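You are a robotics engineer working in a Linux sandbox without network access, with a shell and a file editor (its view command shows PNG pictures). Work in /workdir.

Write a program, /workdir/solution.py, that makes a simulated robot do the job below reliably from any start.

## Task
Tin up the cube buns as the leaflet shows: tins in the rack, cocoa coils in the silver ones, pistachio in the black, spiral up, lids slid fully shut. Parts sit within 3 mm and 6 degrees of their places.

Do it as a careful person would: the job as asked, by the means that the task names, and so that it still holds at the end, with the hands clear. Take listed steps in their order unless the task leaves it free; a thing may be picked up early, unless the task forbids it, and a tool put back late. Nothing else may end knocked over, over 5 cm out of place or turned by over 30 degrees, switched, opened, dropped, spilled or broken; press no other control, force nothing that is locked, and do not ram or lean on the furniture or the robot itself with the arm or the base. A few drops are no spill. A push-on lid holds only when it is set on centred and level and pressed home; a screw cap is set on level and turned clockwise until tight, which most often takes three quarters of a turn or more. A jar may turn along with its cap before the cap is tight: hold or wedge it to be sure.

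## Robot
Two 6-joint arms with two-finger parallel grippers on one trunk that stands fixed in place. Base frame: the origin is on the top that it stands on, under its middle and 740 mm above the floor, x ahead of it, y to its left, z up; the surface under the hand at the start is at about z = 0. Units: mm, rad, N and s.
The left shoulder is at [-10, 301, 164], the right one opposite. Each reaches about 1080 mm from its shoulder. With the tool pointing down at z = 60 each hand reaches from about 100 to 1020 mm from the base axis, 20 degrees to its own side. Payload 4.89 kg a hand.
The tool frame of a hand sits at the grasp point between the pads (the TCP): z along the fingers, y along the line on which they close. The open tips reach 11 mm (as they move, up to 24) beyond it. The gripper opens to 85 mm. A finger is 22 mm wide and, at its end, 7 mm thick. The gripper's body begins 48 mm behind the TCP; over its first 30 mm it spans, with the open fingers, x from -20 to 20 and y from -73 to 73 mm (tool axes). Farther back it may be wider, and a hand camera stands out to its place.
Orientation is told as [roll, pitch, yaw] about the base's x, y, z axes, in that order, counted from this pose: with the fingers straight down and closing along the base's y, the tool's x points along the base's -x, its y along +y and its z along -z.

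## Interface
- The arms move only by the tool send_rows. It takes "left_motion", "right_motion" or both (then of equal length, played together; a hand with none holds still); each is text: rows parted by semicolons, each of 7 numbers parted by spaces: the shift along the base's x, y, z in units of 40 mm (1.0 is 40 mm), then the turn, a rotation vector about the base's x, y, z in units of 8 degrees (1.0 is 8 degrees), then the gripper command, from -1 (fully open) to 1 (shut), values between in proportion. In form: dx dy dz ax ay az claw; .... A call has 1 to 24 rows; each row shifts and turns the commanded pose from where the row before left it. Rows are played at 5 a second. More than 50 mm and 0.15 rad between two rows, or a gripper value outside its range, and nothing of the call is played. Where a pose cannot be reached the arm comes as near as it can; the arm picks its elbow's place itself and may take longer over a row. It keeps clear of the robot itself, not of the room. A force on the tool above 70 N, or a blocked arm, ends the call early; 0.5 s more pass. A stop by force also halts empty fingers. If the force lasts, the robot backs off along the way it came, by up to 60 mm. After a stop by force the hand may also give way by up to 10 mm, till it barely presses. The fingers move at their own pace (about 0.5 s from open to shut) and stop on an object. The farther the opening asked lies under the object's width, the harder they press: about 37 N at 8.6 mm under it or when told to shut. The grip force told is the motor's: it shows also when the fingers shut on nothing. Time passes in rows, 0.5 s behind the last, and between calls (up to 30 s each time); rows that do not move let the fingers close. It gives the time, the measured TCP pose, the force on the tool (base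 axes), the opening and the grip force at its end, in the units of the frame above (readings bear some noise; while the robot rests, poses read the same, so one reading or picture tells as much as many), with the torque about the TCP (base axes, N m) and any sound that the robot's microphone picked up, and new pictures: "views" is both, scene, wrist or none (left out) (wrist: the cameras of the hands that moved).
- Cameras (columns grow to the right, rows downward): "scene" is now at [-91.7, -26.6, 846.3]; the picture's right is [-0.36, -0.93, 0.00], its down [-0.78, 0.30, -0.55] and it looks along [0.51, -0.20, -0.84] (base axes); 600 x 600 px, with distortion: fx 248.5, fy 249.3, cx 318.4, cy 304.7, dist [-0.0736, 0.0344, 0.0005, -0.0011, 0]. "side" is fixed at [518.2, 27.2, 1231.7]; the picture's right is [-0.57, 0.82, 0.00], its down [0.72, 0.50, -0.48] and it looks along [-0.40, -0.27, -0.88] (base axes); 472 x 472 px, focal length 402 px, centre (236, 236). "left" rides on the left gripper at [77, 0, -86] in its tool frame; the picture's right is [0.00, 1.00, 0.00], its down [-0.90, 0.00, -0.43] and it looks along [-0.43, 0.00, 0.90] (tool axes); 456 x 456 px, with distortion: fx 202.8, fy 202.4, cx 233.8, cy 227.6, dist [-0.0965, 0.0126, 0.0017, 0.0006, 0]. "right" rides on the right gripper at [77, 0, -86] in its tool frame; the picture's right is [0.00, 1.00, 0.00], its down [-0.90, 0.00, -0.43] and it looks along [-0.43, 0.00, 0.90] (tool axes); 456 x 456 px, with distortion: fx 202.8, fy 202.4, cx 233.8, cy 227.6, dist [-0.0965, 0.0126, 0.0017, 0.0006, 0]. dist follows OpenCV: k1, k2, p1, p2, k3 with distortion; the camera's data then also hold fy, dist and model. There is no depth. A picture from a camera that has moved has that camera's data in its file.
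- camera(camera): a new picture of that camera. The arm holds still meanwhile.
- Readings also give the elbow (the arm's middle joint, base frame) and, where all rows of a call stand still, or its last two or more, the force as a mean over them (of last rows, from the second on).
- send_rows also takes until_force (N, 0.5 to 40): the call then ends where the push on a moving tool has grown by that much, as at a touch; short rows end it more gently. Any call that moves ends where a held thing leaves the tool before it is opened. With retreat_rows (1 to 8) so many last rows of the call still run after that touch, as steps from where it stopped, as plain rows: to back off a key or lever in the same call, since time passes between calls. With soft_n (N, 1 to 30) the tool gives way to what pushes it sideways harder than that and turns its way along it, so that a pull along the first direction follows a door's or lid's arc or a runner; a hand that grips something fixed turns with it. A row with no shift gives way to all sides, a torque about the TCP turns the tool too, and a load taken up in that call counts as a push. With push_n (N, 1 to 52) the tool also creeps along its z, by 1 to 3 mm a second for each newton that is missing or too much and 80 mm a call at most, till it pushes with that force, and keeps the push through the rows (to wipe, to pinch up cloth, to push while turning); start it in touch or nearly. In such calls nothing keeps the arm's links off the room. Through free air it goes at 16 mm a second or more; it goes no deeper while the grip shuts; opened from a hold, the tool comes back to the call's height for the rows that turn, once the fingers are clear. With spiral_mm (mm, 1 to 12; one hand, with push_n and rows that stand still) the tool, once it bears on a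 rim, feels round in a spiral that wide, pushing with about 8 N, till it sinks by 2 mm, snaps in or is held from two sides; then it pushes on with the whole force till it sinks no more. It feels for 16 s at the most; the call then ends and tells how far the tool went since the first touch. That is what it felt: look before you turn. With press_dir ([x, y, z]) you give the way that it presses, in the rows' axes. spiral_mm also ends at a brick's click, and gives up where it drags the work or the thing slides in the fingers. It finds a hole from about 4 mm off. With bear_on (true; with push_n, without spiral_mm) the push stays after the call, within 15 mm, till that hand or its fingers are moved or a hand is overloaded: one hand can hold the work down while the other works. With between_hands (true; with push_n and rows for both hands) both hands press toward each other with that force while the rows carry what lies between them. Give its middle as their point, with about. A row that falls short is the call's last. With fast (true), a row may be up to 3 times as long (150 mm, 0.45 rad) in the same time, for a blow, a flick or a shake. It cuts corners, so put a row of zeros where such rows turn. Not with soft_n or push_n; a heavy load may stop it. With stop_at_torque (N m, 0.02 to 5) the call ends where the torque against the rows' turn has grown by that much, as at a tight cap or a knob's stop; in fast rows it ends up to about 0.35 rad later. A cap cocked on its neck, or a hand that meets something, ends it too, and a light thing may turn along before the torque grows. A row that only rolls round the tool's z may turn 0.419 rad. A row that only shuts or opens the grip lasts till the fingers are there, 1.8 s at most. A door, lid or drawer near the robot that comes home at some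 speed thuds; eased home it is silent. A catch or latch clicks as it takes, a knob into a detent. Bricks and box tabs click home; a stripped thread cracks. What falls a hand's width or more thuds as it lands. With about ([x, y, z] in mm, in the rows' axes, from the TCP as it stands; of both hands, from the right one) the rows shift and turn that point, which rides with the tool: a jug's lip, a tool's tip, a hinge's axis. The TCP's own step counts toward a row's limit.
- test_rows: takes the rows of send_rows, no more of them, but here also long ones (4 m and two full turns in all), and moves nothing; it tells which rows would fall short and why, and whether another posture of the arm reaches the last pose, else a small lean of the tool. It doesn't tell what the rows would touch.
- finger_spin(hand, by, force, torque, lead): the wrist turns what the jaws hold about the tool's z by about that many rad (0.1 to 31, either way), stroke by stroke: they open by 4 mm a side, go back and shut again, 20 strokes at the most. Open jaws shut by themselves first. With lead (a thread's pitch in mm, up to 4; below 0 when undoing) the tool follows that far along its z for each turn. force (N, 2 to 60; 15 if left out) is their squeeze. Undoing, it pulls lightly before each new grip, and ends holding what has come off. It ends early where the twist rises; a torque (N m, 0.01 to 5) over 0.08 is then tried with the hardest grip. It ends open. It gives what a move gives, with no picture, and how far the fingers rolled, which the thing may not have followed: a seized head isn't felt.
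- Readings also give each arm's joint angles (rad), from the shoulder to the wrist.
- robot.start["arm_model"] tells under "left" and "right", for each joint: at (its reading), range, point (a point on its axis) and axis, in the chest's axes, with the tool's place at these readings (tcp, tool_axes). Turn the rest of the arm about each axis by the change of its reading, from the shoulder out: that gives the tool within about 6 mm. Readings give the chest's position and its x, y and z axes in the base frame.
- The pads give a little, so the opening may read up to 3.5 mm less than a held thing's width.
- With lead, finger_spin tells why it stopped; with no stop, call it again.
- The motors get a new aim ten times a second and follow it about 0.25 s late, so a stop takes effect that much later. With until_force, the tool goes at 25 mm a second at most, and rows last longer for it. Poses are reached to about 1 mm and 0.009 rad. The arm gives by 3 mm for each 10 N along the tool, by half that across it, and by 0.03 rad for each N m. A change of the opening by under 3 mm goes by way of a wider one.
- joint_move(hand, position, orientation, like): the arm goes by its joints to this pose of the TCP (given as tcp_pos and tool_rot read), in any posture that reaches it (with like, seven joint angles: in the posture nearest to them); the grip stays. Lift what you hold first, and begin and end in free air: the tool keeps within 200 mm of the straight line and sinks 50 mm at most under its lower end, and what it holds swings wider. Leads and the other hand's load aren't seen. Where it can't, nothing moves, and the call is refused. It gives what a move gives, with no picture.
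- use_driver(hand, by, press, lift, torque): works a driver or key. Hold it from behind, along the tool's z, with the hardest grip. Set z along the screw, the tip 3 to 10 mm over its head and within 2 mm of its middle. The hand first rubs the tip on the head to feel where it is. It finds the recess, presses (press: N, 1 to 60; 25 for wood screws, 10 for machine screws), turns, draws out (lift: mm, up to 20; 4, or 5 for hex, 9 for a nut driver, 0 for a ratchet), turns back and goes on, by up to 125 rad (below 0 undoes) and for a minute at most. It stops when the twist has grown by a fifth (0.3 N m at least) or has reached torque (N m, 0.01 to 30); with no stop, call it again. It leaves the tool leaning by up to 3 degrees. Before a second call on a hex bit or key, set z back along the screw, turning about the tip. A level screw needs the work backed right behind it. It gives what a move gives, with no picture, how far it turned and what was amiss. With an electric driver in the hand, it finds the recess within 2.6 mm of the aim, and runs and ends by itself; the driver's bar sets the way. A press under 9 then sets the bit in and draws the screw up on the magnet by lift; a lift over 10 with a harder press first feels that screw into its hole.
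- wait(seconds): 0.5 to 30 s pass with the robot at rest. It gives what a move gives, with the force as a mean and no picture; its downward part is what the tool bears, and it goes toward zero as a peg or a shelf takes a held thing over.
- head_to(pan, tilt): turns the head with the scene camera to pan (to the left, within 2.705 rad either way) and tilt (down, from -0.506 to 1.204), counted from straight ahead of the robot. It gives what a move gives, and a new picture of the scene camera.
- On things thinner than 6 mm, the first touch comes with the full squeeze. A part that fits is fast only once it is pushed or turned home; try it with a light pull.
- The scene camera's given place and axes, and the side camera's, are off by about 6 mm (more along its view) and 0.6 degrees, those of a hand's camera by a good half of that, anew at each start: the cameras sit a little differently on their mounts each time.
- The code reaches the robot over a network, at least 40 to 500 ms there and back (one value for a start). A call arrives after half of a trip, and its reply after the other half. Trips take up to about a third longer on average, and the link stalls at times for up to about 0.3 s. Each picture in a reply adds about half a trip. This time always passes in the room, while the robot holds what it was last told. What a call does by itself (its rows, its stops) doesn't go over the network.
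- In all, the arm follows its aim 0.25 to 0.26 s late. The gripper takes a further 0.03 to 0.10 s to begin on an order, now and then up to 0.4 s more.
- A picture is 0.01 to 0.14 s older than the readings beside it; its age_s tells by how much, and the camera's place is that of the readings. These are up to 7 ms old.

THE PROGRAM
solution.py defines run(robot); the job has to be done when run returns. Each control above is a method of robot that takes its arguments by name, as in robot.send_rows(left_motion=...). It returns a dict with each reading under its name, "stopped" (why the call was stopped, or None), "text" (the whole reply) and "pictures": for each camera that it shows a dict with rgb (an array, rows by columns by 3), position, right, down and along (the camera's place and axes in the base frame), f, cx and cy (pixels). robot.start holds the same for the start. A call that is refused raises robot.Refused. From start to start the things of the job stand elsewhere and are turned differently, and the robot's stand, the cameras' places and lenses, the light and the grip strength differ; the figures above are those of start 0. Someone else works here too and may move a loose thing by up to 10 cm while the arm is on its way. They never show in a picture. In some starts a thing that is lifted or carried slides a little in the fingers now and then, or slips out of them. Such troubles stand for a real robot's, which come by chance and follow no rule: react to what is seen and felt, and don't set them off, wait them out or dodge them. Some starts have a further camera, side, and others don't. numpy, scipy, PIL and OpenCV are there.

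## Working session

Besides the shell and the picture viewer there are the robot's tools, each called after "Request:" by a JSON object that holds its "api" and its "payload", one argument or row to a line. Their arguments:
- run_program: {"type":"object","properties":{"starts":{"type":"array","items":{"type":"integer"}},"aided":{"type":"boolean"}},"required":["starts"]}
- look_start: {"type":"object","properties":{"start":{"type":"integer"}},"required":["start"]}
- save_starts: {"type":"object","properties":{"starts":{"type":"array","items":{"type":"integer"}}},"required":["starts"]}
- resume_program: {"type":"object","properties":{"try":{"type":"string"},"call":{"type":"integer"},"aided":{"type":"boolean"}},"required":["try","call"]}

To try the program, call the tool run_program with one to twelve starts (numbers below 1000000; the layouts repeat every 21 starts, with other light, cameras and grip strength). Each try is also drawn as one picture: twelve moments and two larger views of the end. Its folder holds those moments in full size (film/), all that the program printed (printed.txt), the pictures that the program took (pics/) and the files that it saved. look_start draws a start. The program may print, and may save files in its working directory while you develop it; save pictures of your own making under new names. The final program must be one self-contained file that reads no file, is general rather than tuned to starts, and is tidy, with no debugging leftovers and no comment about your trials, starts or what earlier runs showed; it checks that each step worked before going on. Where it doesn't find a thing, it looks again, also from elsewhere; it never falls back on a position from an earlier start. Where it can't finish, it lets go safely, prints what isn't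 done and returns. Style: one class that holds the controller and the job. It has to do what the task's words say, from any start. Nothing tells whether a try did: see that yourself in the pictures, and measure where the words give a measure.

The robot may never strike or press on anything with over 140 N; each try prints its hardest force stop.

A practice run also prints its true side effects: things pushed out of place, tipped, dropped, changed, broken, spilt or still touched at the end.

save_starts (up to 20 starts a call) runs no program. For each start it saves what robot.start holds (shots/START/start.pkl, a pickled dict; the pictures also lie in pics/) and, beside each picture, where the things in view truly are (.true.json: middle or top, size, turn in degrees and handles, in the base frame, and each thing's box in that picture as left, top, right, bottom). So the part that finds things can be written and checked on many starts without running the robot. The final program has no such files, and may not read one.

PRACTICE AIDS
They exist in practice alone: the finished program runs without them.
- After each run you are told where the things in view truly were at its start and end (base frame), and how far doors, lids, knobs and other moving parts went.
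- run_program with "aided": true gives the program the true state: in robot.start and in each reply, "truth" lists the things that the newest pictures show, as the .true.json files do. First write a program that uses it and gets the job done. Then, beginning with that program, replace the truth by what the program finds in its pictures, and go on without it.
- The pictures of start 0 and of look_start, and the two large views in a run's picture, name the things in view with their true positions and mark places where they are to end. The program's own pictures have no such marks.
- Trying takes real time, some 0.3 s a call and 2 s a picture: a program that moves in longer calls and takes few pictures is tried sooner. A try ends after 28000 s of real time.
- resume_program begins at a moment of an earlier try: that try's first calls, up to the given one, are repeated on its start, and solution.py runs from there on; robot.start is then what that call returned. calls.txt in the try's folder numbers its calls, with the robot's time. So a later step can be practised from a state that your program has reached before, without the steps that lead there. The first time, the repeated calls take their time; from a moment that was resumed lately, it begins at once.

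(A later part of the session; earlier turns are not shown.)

```bash
cd /workdir; sed -n 850,1300p buns.py; cat dev.py; cat ed.py; cat res.py; cat lg.sh
```

```text
                                                   if part.sort in (None, slot % 2) for spin in spins], known)

    def table_goals(self, part, pose, count):
        """A part tilted as in the pose, set down with any turn on the free spots nearest to the rack or the part."""
        spots = [spot for spot in self.spots if self.room([(*spot, 20)], [part])[0] > 55]
        spots.sort(key=lambda spot: size(spot - centre(part)[:2]) + size(spot - centre(self.rack)[:2]))
        pose = grounded(part.kind, at(*-apply(pose, MIDDLE[part.kind])) @ pose)
        return [at(*spot, yaw=yaw) @ pose for spot in spots[:count] for yaw in range(0, 360, 30)]

    def relay_plans(self, part, known):
        """Ways to put a part down where it is easier to take to a slot."""
        goals, before = [], part.pose
        for part.pose in self.table_goals(part, at(), 8):
            goals.append((part.pose, None, 0, 100 + min([plan.cost for plan in self.direct_plans(part, known)], default=np.inf)))
        part.pose = before
        return self.plans(part, self.grips(part), [goal for goal in goals if np.isfinite(goal[3])], known)

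    def righting_plans(self, part):
        """Ways to turn a tumbled part towards upright, about the level line on which the fingers close."""
        if part.kind == "coil":
            first = np.degrees(np.arctan2(*part.pose[1::-1, 2])) + 90
            pinches = [(at(yaw=first + yaw)[:3, 0], 42, 0) for yaw in range(0, 180, 30 if tilt(part.pose) > 150 else 180)]
        else:
            pinches = zip(part.pose[:3, :2].T, *(((60, 56), (30, 0)) if part.kind == "tin" else ((70, 63), (0, 120))))
        angle = tilt(part.pose) - 15 if tilt(part.pose) < 120 else 105 if part.kind == "lid" else 90
        plans = []
        for (line, width, cost), sign in product(pinches, (1, -1)):
            after = turned(*sign * angle * line) @ part.pose
            if abs(line[2]) < 0.35 and tilt(after) < tilt(part.pose) - 0.6 * angle:
                grips = []
                for share, side in product((0.3, 0.4, 0.5, 0.6, 0.7), (1, -1)):
                    pose = at(*centre(part)) @ turned(*-sign * share * angle * line)
                    ahead = np.cross(side * line, -UP) / size(line[:2])
                    pose[:3, :3] = pose[:3, :3] @ np.transpose([ahead, side * line, np.cross(ahead, side * line)])
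                    grips.append(Record(pose=inverse(part.pose) @ pose @ at(z=7 - tip_reach(width)), wide=min(OPEN, width + 18), width=width,
                                        play=6, cost=cost + abs(share - 0.5) * angle + tilt(after)))
                plans += self.plans(part, grips, [(goal, None, 0, 0) for goal in self.table_goals(part, after, 6)], {})
        return plans

    def pouring_plans(self, slot):
        """Ways to take a tin from its pocket and tip it out low over a bare spot."""
        tin = self.filling("tin", slot)
        grips = [grip for grip in self.grips(tin) if grip.width == 56]
        goals = [(at(z=z) @ goal, None, 0, z) for sign, z in product((1, -1), (20, 40))
                 for goal in self.table_goals(tin, turned(y=sign * POURING), 12)]
        plans = self.plans(tin, grips, goals, {})
        for plan in plans:
            plan.slot = slot
        return plans

    def high(self, plan):
        """Height of the tool at which the part in it clears the rack and all in it."""
        lift = 92 if plan.part.kind == "lid" else 72
        return lift + max(plan.grip.pose[2, 3], size(plan.grip.pose[:3, 3] - MIDDLE[plan.part.kind]) + 35 * (tilt(plan.part.pose) > 30))

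    def first_reachable(self, plans):
        """The cheapest plan that the robot says it can reach; plans of like cost are tried hand by hand."""
        known, hand = {}, self.hand
        for plan in sorted(plans, key=lambda plan: (plan.cost // 60, plan.hand != hand, plan.cost)):
            keys = [(plan.hand, (pose.round(1) + 0.0).tobytes()) for pose in (plan.pick, plan.place)]
            if len(known) < 150 and all(known.get(key, True) for key in keys):
                self.use(plan.hand)
                for key, pose in zip(keys, (plan.pick, plan.place)):
                    if key not in known:
                        known[key] = self.reachable(pose, self.high(plan))
                    if not known[key]:
                        self.spoiled.append((plan.hand, pose))
                        break
                else:
                    return plan
        return None

    def open_slots(self, kind):
        """Slots that wait for a part of this kind."""
        earlier = KINDS[:KINDS.index(kind)]
        return [slot for slot in range(4) if not self.filling(kind, slot) and all(self.filling(other, slot) for other in earlier)
                and slot not in self.askew]

    def choose(self, kind):
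        """The easiest next step with a part of this kind; one that lies on the rack comes first."""
        loose = [part for part in self.parts(kind) if part.slot is None
                 and any(part.sort in (None, slot % 2) for slot in self.open_slots(kind))]
        for parts in ([part for part in loose if centre(part)[2] > 45], loose):
            upright, known = [part for part in parts if tilt(part.pose) < 30], {}
            direct = [plan for part in upright for plan in self.direct_plans(part, known)]
            plan = (self.first_reachable([plan for plan in direct if plan.cost < 130])
                    or self.first_reachable([plan for plan in direct if plan.cost >= 130]
                                            + [plan for part in upright for plan in self.relay_plans(part, known)])
                    or self.first_reachable([plan for part in parts if tilt(part.pose) >= 30 for plan in self.righting_plans(part)]))
            if plan:
                return plan
        return None

    # ---------------------------------------------------------------- Handling

    def inspect(self, plan):
        """Look at the part closely from two places and end over it; returns whether it is where it was thought to be."""
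        part, high = plan.part, max(self.high(plan), plan.pick[2, 3] + 60)
        hover = at_height(plan.pick, high)
        ahead = at(yaw=split(hover @ DOWN)[1])
        shifts = [apply(ahead, shift) for shift in ((80, 0, 10), (30, 70, 10), (30, -70, 10), (-50, 0, 20), (0, 45, 20), (0, -45, 20))]
        views = self.look_from([at(*shift) @ hover for shift in shifts], high, 1)
        self.travel(hover, high, gap=OPEN)
        views.append(self.look())
        return self.locate(part, views) > GOOD and self.fit([part], views[-1:], FIXED, 1) > 0.8 * GOOD

    def runner(self, lid):
        """The tin on whose flanges a lid lies, if there is one."""
        for tin in self.parts("tin"):
            local = inverse(tin.pose) @ lid.pose
            if tin.slot is not None and (abs(local[:3, 3] - (0, -20, LID_FOOT)) < (8, 38, 9)).all() and size(change(at(), local)[1]) < 15:
                return tin
        return None

    def holding(self, plan):
        return self.gap[self.hand] < plan.grip.width and abs(self.width() - plan.grip.width) < plan.grip.play + 1 and self.width() > 0.8

    def grasp(self, plan):
        """Take hold of a part from above and lift it."""
        part, grip = plan.part, plan.grip
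        plan.pick = part.pose @ grip.pose
        self.go(at_height(plan.pick, max(plan.pick[2, 3] + 30, self.aim[self.hand][2, 3] - 25)), gap=grip.wide, rest=1)
        why = self.settle(plan.pick, 1.5)
        if why and size(change(self.tool(self.hand), plan.pick)[0]) > 4:
            raise RuntimeError(why)
        self.go(gap=grip.width - 6 if part.kind == "coil" else 0, rest=1)
        if not self.holding(plan):
            self.go(gap=grip.wide, rest=1)
            raise RuntimeError("the fingers did not close on the part")
        tin = part.kind == "lid" and self.runner(part)
        if tin:
            back = LID_START - 12 - (inverse(tin.pose) @ part.pose)[1, 3]
            self.go(at(*back * tin.pose[:3, 1]) @ self.aim[self.hand], step=4, until_force=12)
        self.go(at_height(self.aim[self.hand], max(self.high(plan), plan.pick[2, 3] + 30)), step=25)

    def check_hold(self, plan):
        """See how the part sits in the fingers by now, and that the rack is still in its place."""
        part, view = plan.part, self.look()
        guesses = [view.tool @ at(x, 0, z) @ turned(y=turn) @ plan.held
                   for x, z, turn in ((0, 0, 0), (5, 0, 0), (-5, 0, 0), (0, 5, 0), (0, 0, 7), (0, 0, -7))]
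        if part.kind == "coil":
            self.fit_best(part, guesses[:4], [view], (6, 1, 6, 0, 0, 0), axes=view.tool)
            self.orient(part, [view])
            score = self.fit([part], [view], (6, 1, 6, 0, 0, 0), 2, axes=view.tool)
        else:
            score = self.fit_best(part, guesses, [view], IN_FINGERS, axes=view.tool)
        held = inverse(view.tool) @ part.pose
        turn = size(change(inverse(plan.grip.pose), held)[1])
        if not self.holding(plan) or score < 0.8 * GOOD or turn > 18:
            raise RuntimeError("the part has slipped")
        if part.kind == "coil" and turn < 6:
            held = about(apply(held, MIDDLE["coil"]), turned(*change(held, inverse(plan.grip.pose))[1])) @ held
        plan.held = held
        if not self.follow_rack([view], 1.5):
            raise RuntimeError("the rack has moved")

    def aim_at(self, plan, y=0.0, z=0.0):
        """Tool pose that brings the held part to its seat, or this far from it."""
        return self.seat(plan.part.kind, plan.slot) @ at(0, y, z, plan.spin) @ inverse(plan.held)

    def release(self, plan, rise=50):
        self.go(gap=plan.grip.width + 10, rest=1)
        self.go(at(z=rise) @ self.aim[self.hand])

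    def put_down(self, plan, place):
        """Lower the held part onto the table with the tool in this pose, and let go."""
        self.travel(at(z=25) @ place, self.high(plan))
        self.follow(at(z=8) @ place, until_force=4)
        self.follow(at(z=-8) @ place, step=2, until_force=3)
        self.release(plan)

    def insert_tin(self, plan):
        self.travel(at_height(self.aim_at(plan), self.high(plan)), self.high(plan))
        for _ in range(3):
            self.check_hold(plan)
            self.go(self.aim_at(plan, z=58))
            self.settle(self.aim_at(plan, z=33))
            self.follow(self.aim_at(plan, z=-4), until_force=6)
            if self.tool(self.hand)[2, 3] < self.aim_at(plan, z=8)[2, 3]:
                return self.release(plan, 70)
            self.go(at_height(self.aim[self.hand], self.high(plan)))
        raise RuntimeError("the tin does not go into its pocket")

    def insert_coil(self, plan):
        """The fingers don't fit in beside the coil: they stop over the rim and ease open till it slides down."""
        self.travel(at_height(self.aim_at(plan), self.high(plan)), self.high(plan))
        for _ in range(3):
            self.check_hold(plan)
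            low = self.aim_at(plan)
            low = at(z=self.filling("tin", plan.slot).pose[2, 3] + RIM + 2 - apply(low, hand_points(plan.grip.width))[:, 2].min()) @ low
            self.settle(at(z=20) @ low)
            self.settle(low)
            if self.tool(self.hand)[2, 3] < low[2, 3] + 4:
                for slack in (-1.2, -0.5, 1):
                    self.follow(gap=plan.grip.width + slack, rest=3)
                    if self.read[self.hand + "_grip_force"] < 0.6:
                        break
                    self.follow(gap=plan.grip.width - 6, rest=1)
                return self.release(plan)
            self.go(at_height(self.aim[self.hand], self.high(plan)))
        raise RuntimeError("the coil does not go into its tin")

    def insert_lid(self, plan):
        """Lay the lid's lip on the near ends of the flanges and slide it along them to its stop."""
        self.travel(at_height(self.aim_at(plan, y=20), self.high(plan)), self.high(plan))
        self.go(self.aim_at(plan, 20, 20), self.aim_at(plan, z=16), until_force=6)
        for _ in range(3):
            self.check_hold(plan)
            self.settle(self.aim_at(plan, z=4), 0.6)
            touched = self.shift(z=-9, step=1, until_force=2.5)
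            z = self.tool(self.hand)[2, 3] - self.aim_at(plan)[2, 3] + 0.3
            if touched and abs(z) < 4:
                jammed = any(self.follow(self.aim_at(plan, y, z), step=4, until_force=6) for y in (20, 44))
                if not jammed:
                    self.follow(self.aim_at(plan, 52.5, z), step=1.5, until_force=9)
                    return self.release(plan)
            if not self.holding(plan):
                break
            self.follow(self.aim_at(plan, -8, z), step=4, until_force=12)
            self.go(self.aim_at(plan, -8, 16), self.aim_at(plan, z=16), until_force=8)
        raise RuntimeError("the lid does not slide on")

    def verify(self, part, slot):
        """Look at a tin or a lid that was put into a slot and note whether it sits there; returns whether it was seen."""
        is_lid, pocket = part.kind == "lid", self.rack.pose @ SLOTS[slot]
        self.forget(part)
        views = self.look_round(pocket[:3, 3], 140, ((10, 0), (100, 0), (50, 60), (50, -60)), 2)
        self.things.append(part)
        part.slot, part.pose = slot, self.filling("tin", slot).pose @ at(z=LID_FOOT) if is_lid else pocket
        self.follow_rack(views)
        part.slot, seat = None, part.pose
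        guesses = [seat] + [seat @ at(0, y, z) for y, z in product((-5, 0, 5), (0, 4.5)) if is_lid and (y or z)]
        score = self.fit_best(part, guesses, views, (4, 4, 3, 3, 3, 3))
        (x, y, z), turn = change(at(), inverse(seat) @ part.pose)
        if score > GOOD and abs(z) < 2.2 and size(turn) < 4.5 and abs(x) < 2.5 and (-1.2 < y < 3.5 if is_lid else abs(y) < 2.5):
            part.pose, part.slot = seat @ at(x, y, 0, turn[2]), slot
            if not is_lid and self.content(part, views):
                self.bed(slot)
        return score > GOOD

    def content(self, tin, views):
        """The coil that the views show in a tin, if any; it has the tin's slot if it lies flat with its spiral up."""
        coil = Record(kind="coil", pose=tin.pose @ at(z=FLOOR), slot=None)
        red, green, blue = self.tint(coil, views)
        if blue - red > 0.2:
            return None
        coil.sort = int(green > red)
        offsets = [offset for clear, offset in self.spirals(coil, coil.pose, views) if clear > 0.65]
        if offsets and np.ptp(offsets, axis=0).max() < 3:
            top = coil.pose = coil.pose @ at(*np.mean(offsets, 0))
            if self.fit([coil], views, (1, 1, 0, 0, 0, 0), 1.5) > 0.5:
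                coil.slot = tin.slot
            coil.pose = (coil.pose + top) / 2
        return coil

    def bed(self, slot):
        """Press flat and centre what lies in a tin, or note that it has to come out; returns whether anything lies there."""
        tin, presses = self.filling("tin", slot), 0
        for attempt in range(8):
            views = self.look_round(tin.pose[:3, 3], 140, ((77, 0), (25, 0), (60, 35), (60, -35)), 2)
            if not views:
                raise RuntimeError("the tin can't be looked into")
            self.forget(self.filling("coil", slot))
            self.follow_rack(views)
            self.fit([tin], views, (2, 2, 0, 0, 0, 1), 2)
            coil = self.content(tin, views)
            if not coil:
                return False
            off = (coil.pose - tin.pose)[:2, 3]
            presses += coil.slot is None
            if coil.sort != slot % 2 or presses > 2:
                break
            if coil.slot is not None and size(off) < max(1.7, 1 + 0.2 * attempt):
                self.things.append(coil)
                return True
            self.nudge(coil, tin, off)
        self.askew.add(slot)
        return True

    def nudge(self, coil, tin, off):
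        """Press a coil flat and drag it to the middle of its tin with the shut fingertips on its top."""
        top = at(*off / 2) @ tin.pose @ at(z=FLOOR + COIL_HEIGHT)
        grips = [Record(pose=at(0, 0, COIL_HEIGHT + 2 * abs(lean) / 15, yaw) @ DOWN @ turned(y=lean) @ at(z=-tip_reach(0)), cost=3 * abs(lean))
                 for yaw, lean in product(range(0, 360, 90), (0, -15, 15))]
        poses = [top @ at(z=-COIL_HEIGHT) @ grip.pose for grip in grips]
        plans = [Record(part=coil, hand=hand, grip=grip, pick=pose, place=pose,
                        cost=grip.cost + self.strain(hand, pose, 0, [tin]) + 40 * (hand != self.hand)
                        + size(change(self.aim[hand], pose)[1]) / 20) for hand, (grip, pose) in product(HANDS, zip(grips, poses))]
        plan = self.first_reachable([plan for plan in plans if np.isfinite(plan.cost)])
        if not plan:
            raise RuntimeError("the coil can't be reached in its tin")
        self.travel(at(z=45) @ plan.pick, 110, gap=0, rest=2)
        self.settle(at(z=6) @ plan.pick, 1.5)
        self.shift(z=-11, step=10, until_force=3)
        self.follow(push_n=4, rest=3)
        self.shift(*-off, step=0.7, push_n=4, rest=1)
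        self.go(at(z=70) @ self.aim[self.hand])

    def pour(self, plan):
        """Tip the held tin out over the table, draw it back from what comes out, and right it."""
        pivot, axis = apply(plan.goal, MIDDLE["tin"]), split(plan.goal)[0] / POURING
        arc = [at(z=back / 2) @ about(pivot, turned(*-back * axis)) @ plan.place for back in np.linspace(70, 0, 15)]
        away = at(*-30 * plan.goal[:3, 2]) @ plan.place
        self.travel(arc[0], self.high(plan))
        self.go(*arc, rest=4)
        self.go(away, plan.place, away, at(z=40) @ away, rest=2)
        self.go(at(z=60) @ arc[0])

    def carry_out(self, plan):
        """Do one step; returns whether the part's place is known afterwards."""
        part, before = plan.part, plan.part.pose
        pouring = part.slot is not None
        if not self.inspect(plan):
            return False
        shift, turn = change(before, part.pose)
        if size(shift) > 8 or size(turn) > 15:
            return True
        self.askew.discard(part.slot)
        part.slot = None
        self.grasp(plan)
        if plan.slot is None:
            self.put_down(plan, plan.place)
            part.pose = plan.goal
            return False
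        if pouring:
            self.pour(plan)
        getattr(self, "insert_" + part.kind)(plan)
        if part.kind != "coil":
            return self.verify(part, plan.slot)
        self.forget(part)
        return self.bed(plan.slot)

    def back_out(self, plan):
        """After a failed step: put back what is still in the hand, and rise. Returns where the part may be."""
        where = self.tool(self.hand)[:3, 3]
        if self.holding(plan):
            try:
                self.put_down(plan, plan.pick)
            except RuntimeError:
                if self.holding(plan):
                    self.shift(z=-self.aim[self.hand][2, 3], until_force=4)
            where = self.tool(self.hand)[:3, 3]
        if self.gap[self.hand] < plan.grip.width and self.width() > 1:
            self.follow(gap=plan.grip.width + 10, rest=1)
        self.follow(at_height(self.aim[self.hand], max(140, where[2])))
        return where

    def attempt(self, plan):
        """Carry out a plan; after trouble, back out and look for the part again."""
        try:
            if self.carry_out(plan):
                return
            where = centre(plan.part)
        except RuntimeError as trouble:
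            print(f"Trouble with a {plan.part.kind}: {trouble}")
            if "left the tool" not in str(trouble):
                self.spoiled += [(plan.hand, plan.pick), (plan.hand, plan.place)]
            where = self.back_out(plan)
        self.askew.discard(plan.part.slot)
        self.forget(plan.part)
        if self.rack_lost:
            self.regain_rack()
        self.seek(plan.part.kind, where)

    def step(self):
        """Do the next thing that is due; returns whether there was any."""
        for slot in self.askew:
            plan = self.first_reachable(self.pouring_plans(slot))
            if plan:
                self.attempt(plan)
                self.seek("coil", apply(plan.goal, (0, 0, RIM)))
                return True
        for kind in KINDS:
            if self.open_slots(kind) and self.searches[kind] < 3:
                plan = self.choose(kind)
                if plan:
                    self.attempt(plan)
                else:
                    self.searches[kind] += 1
                    self.things = [thing for thing in self.things if thing.kind != kind or thing.slot is not None]
                    self.seek(kind, centre(self.rack))
                return True
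        return False

    def rise(self):
        self.follow(at_height(self.aim[self.hand], max(180, self.aim[self.hand][2, 3])))

    def work(self):
        for self.hand in HANDS:
            self.follow(at_height(self.aim[self.hand], ABOVE_ALL + 40))
        explored = False
        for _ in range(60):
            try:
                if not explored:
                    self.explore()
                    explored = True
                if not self.step():
                    break
            except (RuntimeError, self.robot.Refused) as trouble:
                print(f"Trouble: {trouble}")
                self.rise()
                if not explored:
                    break
        self.rise()
        undone = [f"{kind} {slot + 1}" for kind in KINDS for slot in range(4) if not self.filling(kind, slot)]
        print("Not in place: " + ", ".join(undone) if undone else "All four buns are tinned up.")


def run(robot):
    Baker(robot).work()
"""Logging wrapper for development runs."""
import sys; sys.path.insert(0,'/workdir')
import importlib.util, pickle, time, traceback, shutil, os
from buns import *
import buns
cv2.setNumThreads(1)
np.set_printoptions(suppress=True,precision=1,linewidth=200)
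NAME={'tin':'cube tin','coil':'dough coil','lid':'sliding lid','rack':'tin rack','leaflet':'leaflet'}
def P(p): return f"({p[0,3]:.1f},{p[1,3]:.1f},{p[2,3]:.1f} y{split(p)[1]:.0f} t{tilt(p):.0f})"
class Proxy:
    def __init__(s,robot,dev): s.r=robot; s.d=dev; s.start=robot.start; s.Refused=robot.Refused
    def __getattr__(s,k): return getattr(s.r,k)
    def camera(s,camera):
        r=s.r.camera(camera=camera); p=dict(r['pictures'][camera]); p['png']=cv2.imencode('.png',p.pop('rgb'))[1]
        s.d.truth=r.get('truth',[])
        st=[f.name for f in traceback.extract_stack() if f.filename.endswith('buns.py')]
        tag=next((n for n in st[::-1] if n not in('look','look_from','look_round')),'')
        pickle.dump(dict(tag=tag,hand=camera,pic=p,truth=s.d.truth,read={k:v for k,v in s.d.read.items() if k not in('pictures','text','truth')},
            things=[dict(vars(t)) for t in s.d.things],mount=dict(s.d.mount),sharp=dict(s.d.sharpness),rig=s.d.rig),s.d.sf); s.d.sf.flush()
        s.d.n+=1
        return r
class Dev(Baker):
    n=0; truth=[]; depth=0; lastfit=0
    def __init__(s,robot):
        s.f=open('log.txt','w'); s.sf=open('shots.pkl','wb'); super().__init__(Proxy(robot,s))
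    def log(s,*a): print(f"{s.read.get('time',0):.0f} #{s.n}",*a,file=s.f,flush=True)
    def err(s,part):
        c=[t for t in s.truth if NAME[part.kind] in t['name']]
        if not c: return ''
        m=apply(part.pose,(0,0,{'tin':28,'coil':13.7,'lid':12.7,'rack':15}[part.kind]))
        t=min(c,key=lambda t:size(m-t['centre'])); return f"ERR{m-t['centre']} tilt{t['tilt']}"
    def fit(s,*a,**k):
        s.lastfit=super().fit(*a,**k); return s.lastfit
    def fit_best(s,*a,**k):
        s.lastfit=super().fit_best(*a,**k); return s.lastfit
    def follow(s,*a,**k):
        why=super().follow(*a,**k)
        if why:
            st=[f.name for f in traceback.extract_stack() if f.filename.endswith('buns.py')]
            s.log('    stop',st[-2:],why[:60],s.tool(s.hand)[:3,3],'F',np.array(s.read[s.hand+'_contact_force']),'w',s.width(),[v for k,v in s.read.items() if 'out of reach' in k])
        return why
    def explore(s):
        super().explore()
        s.log('EXPLORED sharp',s.sharpness,'mount',[np.r_[change(at(),m)] for m in s.mount.values()],'safe_x',round(s.safe_x),'spots',len(s.spots),'leaflets',[P(t.pose) for t in s.parts('leaflet')],'rack',P(s.rack.pose),'cpu',round(time.process_time()))
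    def discover(s,kind,*a,**k):
        old=s.parts(kind); t0=time.process_time(); super().discover(kind,*a,**k)
        s.log('  discover',kind,[f"{P(p.pose)} s{p.sort} q{p.score:.2f} l{p.light:.1f} {s.err(p) if len(old)>2 else ''}" for p in s.parts(kind) if not any(p is o for o in old)],'cpu',round(time.process_time()-t0,1))
    def choose(s,kind):
        t0=time.process_time(); p=super().choose(kind)
        if p: s.log('PLAN',kind,P(p.part.pose),'->',p.slot if p.slot is not None else P(p.goal),p.hand,'lean %.0f/%.0f'%(tilt(p.pick@DOWN),tilt(p.place@DOWN)),'w',p.grip.width,'cost',round(p.cost),'cpu',round(time.process_time()-t0,1))
        else: s.log('NO PLAN',kind)
        return p
    def locate(s,*a,**k):
        s.lastloc=super().locate(*a,**k); return s.lastloc
    def inspect(s,plan):
        b=plan.part.pose; r=super().inspect(plan); s.log('  inspect' if r else '  INSPECT FAILED',f'{s.lastloc:.2f} {s.lastfit:.2f}',P(plan.part.pose),change(b,plan.part.pose)[0],s.err(plan.part)); return r
    def follow_rack(s,views,within=0.0):
        s.pre=s.lastfit; b=s.rack.pose; s.lastfit=-1; r=super().follow_rack(views,within); s.rk=f"rack q{s.lastfit:.2f} {change(b,s.rack.pose)[0][:2]}"; return r
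    def check_hold(s,plan):
        s.rk=''; s.pre=None
        try: super().check_hold(plan)
        finally:
            d=change(inverse(plan.grip.pose),inverse(s.tool(s.hand))@plan.part.pose)
            s.log('  hold q%.2f'%(s.pre or s.lastfit),*d,'w',s.width(),s.rk,s.err(plan.part),'tin '+s.err(s.filling('tin',plan.slot)) if plan.part.kind=='lid' else '')
    def verify(s,part,slot):
        r=super().verify(part,slot); ref=s.rack.pose@SLOTS[slot] if part.kind=='tin' else s.filling('tin',slot).pose
        s.log('  verify' if r and part.slot is not None else '  VERIFY FAILED',part.kind,r,'q%.2f'%s.lastfit,*change(at(),inverse(ref)@part.pose),s.rk,s.err(part)); return r
    def nudge(s,*a): s.log('  nudge'); return super().nudge(*a)
    def content(s,tin,views):
        s.lastfit=-1; c=super().content(tin,views)
        if c: s.log('  content' if c.slot is not None else '  CONTENT ASKEW',c.sort,'q%.2f'%s.lastfit,(inverse(tin.pose)@c.pose)[:2,3],s.err(c),'tin',s.err(tin))
        return c
    def bed(s,slot):
        r=super().bed(slot)
        if not s.filling('coil',slot): s.log('  BED',slot,r,s.askew)
        return r
    def pour(s,plan): s.log('POUR',P(plan.goal),plan.hand,'lean %.0f/%.0f'%(tilt(plan.pick@DOWN),tilt(plan.place@DOWN)),'cost',round(plan.cost)); return super().pour(plan)
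    def regain_rack(s): s.log('REGAIN RACK'); super().regain_rack(); s.log('  rack',P(s.rack.pose),s.rack_score,s.err(s.rack))
    def step(s):
        try: return super().step()
        except Exception as e: s.log('STEP ERROR',repr(e)); raise
    def seek(s,kind,point): s.log('SEEK',kind,point); return super().seek(kind,point)
    def back_out(s,plan): s.log('BACK OUT holding',s.holding(plan),sys.exc_info()[1]); return super().back_out(plan)
    def work(s):
        try: super().work()
        except Exception: s.log(traceback.format_exc()); raise
        finally: s.log('END cpu',round(time.process_time()))
def run(robot): Dev(robot).work()
import re
class Ed:
    def __init__(s,f='/workdir/buns.py'): s.f=f; s.t=open(f).read()
    def sub(s,a,b):
        assert s.t.count(a)==1,(s.t.count(a),a); s.t=s.t.replace(a,b)
    def meth(s,name,new):
        m=re.search(r'^    def '+name+r'\(.*?(?=^    def |^    # ---|^\ndef )',s.t,re.S|re.M); assert m,name
        s.t=s.t[:m.start()]+(new.strip('\n')+'\n'+('\n' if not s.t[m.end():].startswith('\ndef') else '\n') if new.strip() else '')+s.t[m.end():]
    def save(s): open(s.f,'w').write(s.t)
"""Judge runs from the last truth recorded in the log shots (aided runs)."""
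import sys,glob,re,collections
for run in sorted(glob.glob(f'/workdir/runs/{sys.argv[1]}_*')):
    L=open(run+'/log.txt').read(); c=lambda k:len(re.findall(k,L))
    print(run.split('/')[-1],L.strip().split('\n')[-1],'| picks',c('PLAN'),'slip',c('BACK OUT.*left the tool'),'backout',c('BACK OUT'),'inspfail',c('INSPECT FAILED'),'verfail',c('VERIFY FAILED'),'nudge',c(r'\d  +nudge'),'askew',c('ASKEW'),'jam',c('genexpr'),'pour',c('POUR'),'noplan',c('NO PLAN'),'err',c('STEP ERROR|Traceback'),'|',open(run+'/printed.txt').read().strip().split('\n')[-1][:60])
#!/bin/bash
# condensed log
grep -v "insert_tin'\] stopped in row 1\|\['nudge', 'shift'\]\|\['insert_lid', 'shift'\]" runs/$1/log.txt | sed -e 's/stopped in row [0-9]* ([a-z]* hand): //; s/the force on the tool changed/force/; s/np.float64//g; s/  */ /g; s/cpu [0-9.]*//; s/the commanded pose is now the measured one//' | cut -c1-${2:-200}
```

```bash
cd /workdir; cat t20.py; cat t19.py; cat off.py; nproc; ls runs | tail -30
```

```text
from off import *
import os
if not os.path.exists('insp.pkl'):
    D=[]
    for run in sorted(glob.glob('runs/01[78]_*')):
        S=load(run[5:]); L=open(run+'/log.txt').read()
        import re
        for m in re.finditer(r'PLAN (\w+) \((\S+?),(\S+?),.*\n\d+ #(\d+) +inspect',L):
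            n=int(m.group(4)); xy=np.array([float(m.group(2)),float(m.group(3))])
            D.append((run[5:],m.group(1),xy,[s for s in S[n-2:n] if s['tag']=='inspect']))
    pickle.dump(D,open('insp.pkl','wb'))
D=pickle.load(open('insp.pkl','rb'))
for run,kind,xy,ss in D:
    e=baker(ss[-1]); V=[mkview(e,s) for s in ss]
    p=min(e.parts(kind),key=lambda p:size(p.pose[:2,3]-xy)); b=p.pose
    t=min([t for t in ss[-1]['truth'] if NAME[kind] in t['name']],key=lambda t:size(t['centre']-centre(p)))
    e.fit_best(p,[p.pose],V,FREE,reach=4)
    if kind=='coil': e.orient(p,V)
    qf=e.fit([p],V,SHIFTING,2); free=p.pose
    level=about(centre(p),turned(*-split(free)[0]))@free
    p.pose=at_height(level,0); q0=e.fit([p],V,SLIDING,2); g=p.pose
    p.pose=level; q1=e.fit([p],V,(20,20,20,0,0,20),2)
    if tilt(free)>2.4 and kind!='coil' or tilt(free)>5 or t['tilt'] or abs(p.pose[2,3])>1.5: print(run,kind,len(V),'true t',t['tilt'],'z',t['foot_top_z'][0],'| free t%.0f z%.1f q%.2f'%(tilt(free),free[2,3],qf),'| ground q%.2f'%q0,'| level z%.1f q%.2f'%(p.pose[2,3],q1))
from off import *
S=load('018_start23'); e=baker(S[105],23); e.hand='right'
far=[mkview(e,s) for s in S[:28] if s['tag']=='survey']; e.find_spots(far); print(len(e.spots),np.round(e.spots))
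e0=baker(S[28],23); e.spots+=[centre(p)[:2] for k in KINDS for p in e0.parts(k) if abs(p.pose[2,3])<1]
lid=Record(kind='lid',pose=at(184.7,-434.7,0,-112),slot=None,sort=None); e.things.append(lid); print(P(lid.pose),e.open_slots('lid'),e.base)
for h in HANDS:
    print(h,'pick',[(g.width,round(tilt(g.pose@DOWN)),round(e.strain(h,lid.pose@g.pose,g.wide,[lid]),0)) for g in e.grips(lid) if np.isfinite(e.strain(h,lid.pose@g.pose,g.wide,[lid]))])
    seat=e.seat('lid',3); sk=[lid]+[t for t in e.things if t.slot==3]
    print(h,'place',[(g.width,round(tilt(g.pose@DOWN)),round(e.strain(h,seat@g.pose,g.width+8,sk),0)) for g in e.grips(lid) if np.isfinite(e.strain(h,seat@g.pose,g.width+8,sk))])
k={}; d=e.direct_plans(lid,k); r=e.relay_plans(lid,k); print(len(d),len(r))
for p in sorted(d,key=lambda p:p.cost)[:5]+sorted(r,key=lambda p:p.cost)[:8]: print(p.hand,round(p.cost),p.grip.width,P(p.goal),'lean',round(tilt(p.pick@DOWN)),'r',np.round(e.bearing(p.hand,p.pick)[1]),np.round(e.bearing(p.hand,p.place)[1]))
import sys,pickle,json,time,glob
from buns import *
import buns
from mont import tile
from dev import P,NAME
np.set_printoptions(suppress=True,precision=2,linewidth=190)
CAM=at(77,0,-86); CAM[:3,:3]=np.array([[0,1,0],[-0.9023,0,-0.4311],[-0.4311,0,0.9023]]).T
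def load(run):
    S=[]; f=open(f'/workdir/runs/{run}/shots.pkl','rb')
    try:
        while 1: S.append(pickle.load(f))
    except EOFError: pass
    return S[0] if isinstance(S[0],list) else S
class Fake:
    Refused=ValueError
    def __init__(s,n=0): s.start=pickle.load(open(f'/workdir/shots/{n}/start.pkl','rb'))
    def camera(s,camera): return dict(pictures={camera:s.pic})
    def test_rows(s,**k): return dict(text='')
def baker(shot=None,n=0):
    e=Baker(Fake(n)); e.rig={h:inverse(CAM) for h in HANDS}
    if shot and 'mount' in shot:
        e.mount=dict(shot['mount']); e.sharpness=dict(shot['sharp']); e.rig=shot['rig']; e.things=[Record(**t) for t in shot['things']]
        e.rack=(e.parts('rack')+[None])[0]
    return e
def mkview(e,s):
    p=dict(s['pic']); p['rgb']=cv2.imdecode(p['png'],1); e.robot.pic=p; e.hand=s['hand']
    e.read=dict(e.read); e.read[e.hand+'_gripper_width']=s['read'].get(e.hand+'_gripper_width',85)
    v=e.look(); v.tag=s['tag']; v.truth=s.get('truth') or s['read'].get('truth'); v.rgb=p['rgb']; return v
def draw(e,v,things,sc=2,crop=None,gamma=1,text=''):
    im=v.rgb[:,:,::-1].copy()
    if gamma!=1: im=(255*(im/255.)**gamma).astype(np.uint8)
    o=np.zeros(2)
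    if crop:
        c=e.pixels(v,centre(things[0])); o=np.clip(c-crop,0,456-2*crop).astype(int); im=im[o[1]:o[1]+2*crop,o[0]:o[0]+2*crop]
    else: im=im[:370]
    im=cv2.resize(im,None,fx=sc,fy=sc,interpolation=cv2.INTER_CUBIC)
    for t in things:
        if t.kind not in MIDDLE: continue
        m,h=e.visible(t,v)
        for a,b in zip(m-h*.5,m+h*.5):
            q=(e.pixels(v,np.array([a,b]))-o+.5)*sc-.5
            cv2.line(im,tuple((q[0]*16).astype(int)),tuple((q[1]*16).astype(int)),(255,80,0),1,cv2.LINE_AA,4)
    cv2.putText(im,text,(3,14),0,.5,(255,0,255))
    return im
if __name__=='__main__':
    S=load(sys.argv[1]); sc=float(sys.argv[2]); cols=int(sys.argv[3]); idx=[]; ims=[]
    for a in sys.argv[4:]:
        if ':' in a: i,j=a.split(':'); idx+=range(int(i),min(int(j),len(S)))
        elif a.isdigit(): idx.append(int(a))
        else: idx+=[i for i,s in enumerate(S) if a in s['tag']]
    for i in idx:
        e=baker(S[min(i+1,len(S)-1)]); ims.append(draw(e,mkview(e,S[i]),[] if 'plain' in sys.argv else e.things,sc,text=f"{i} {S[i]['hand'][0]} {S[i]['tag']}"))
    tile(ims,cols)
2
014_start23
014_start24
014_start25
014_start26
014_start28
014_start30
014_start31
014_start33
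014_start35
014_start36
014_start38
014_start39
015_start30
016_start0
016_start12
017_start0
017_start12
018_start22
018_start23
018_start25
018_start26
018_start27
018_start28
018_start30
018_start31
018_start35
018_start36
018_start38
018_start39
019_start23
```

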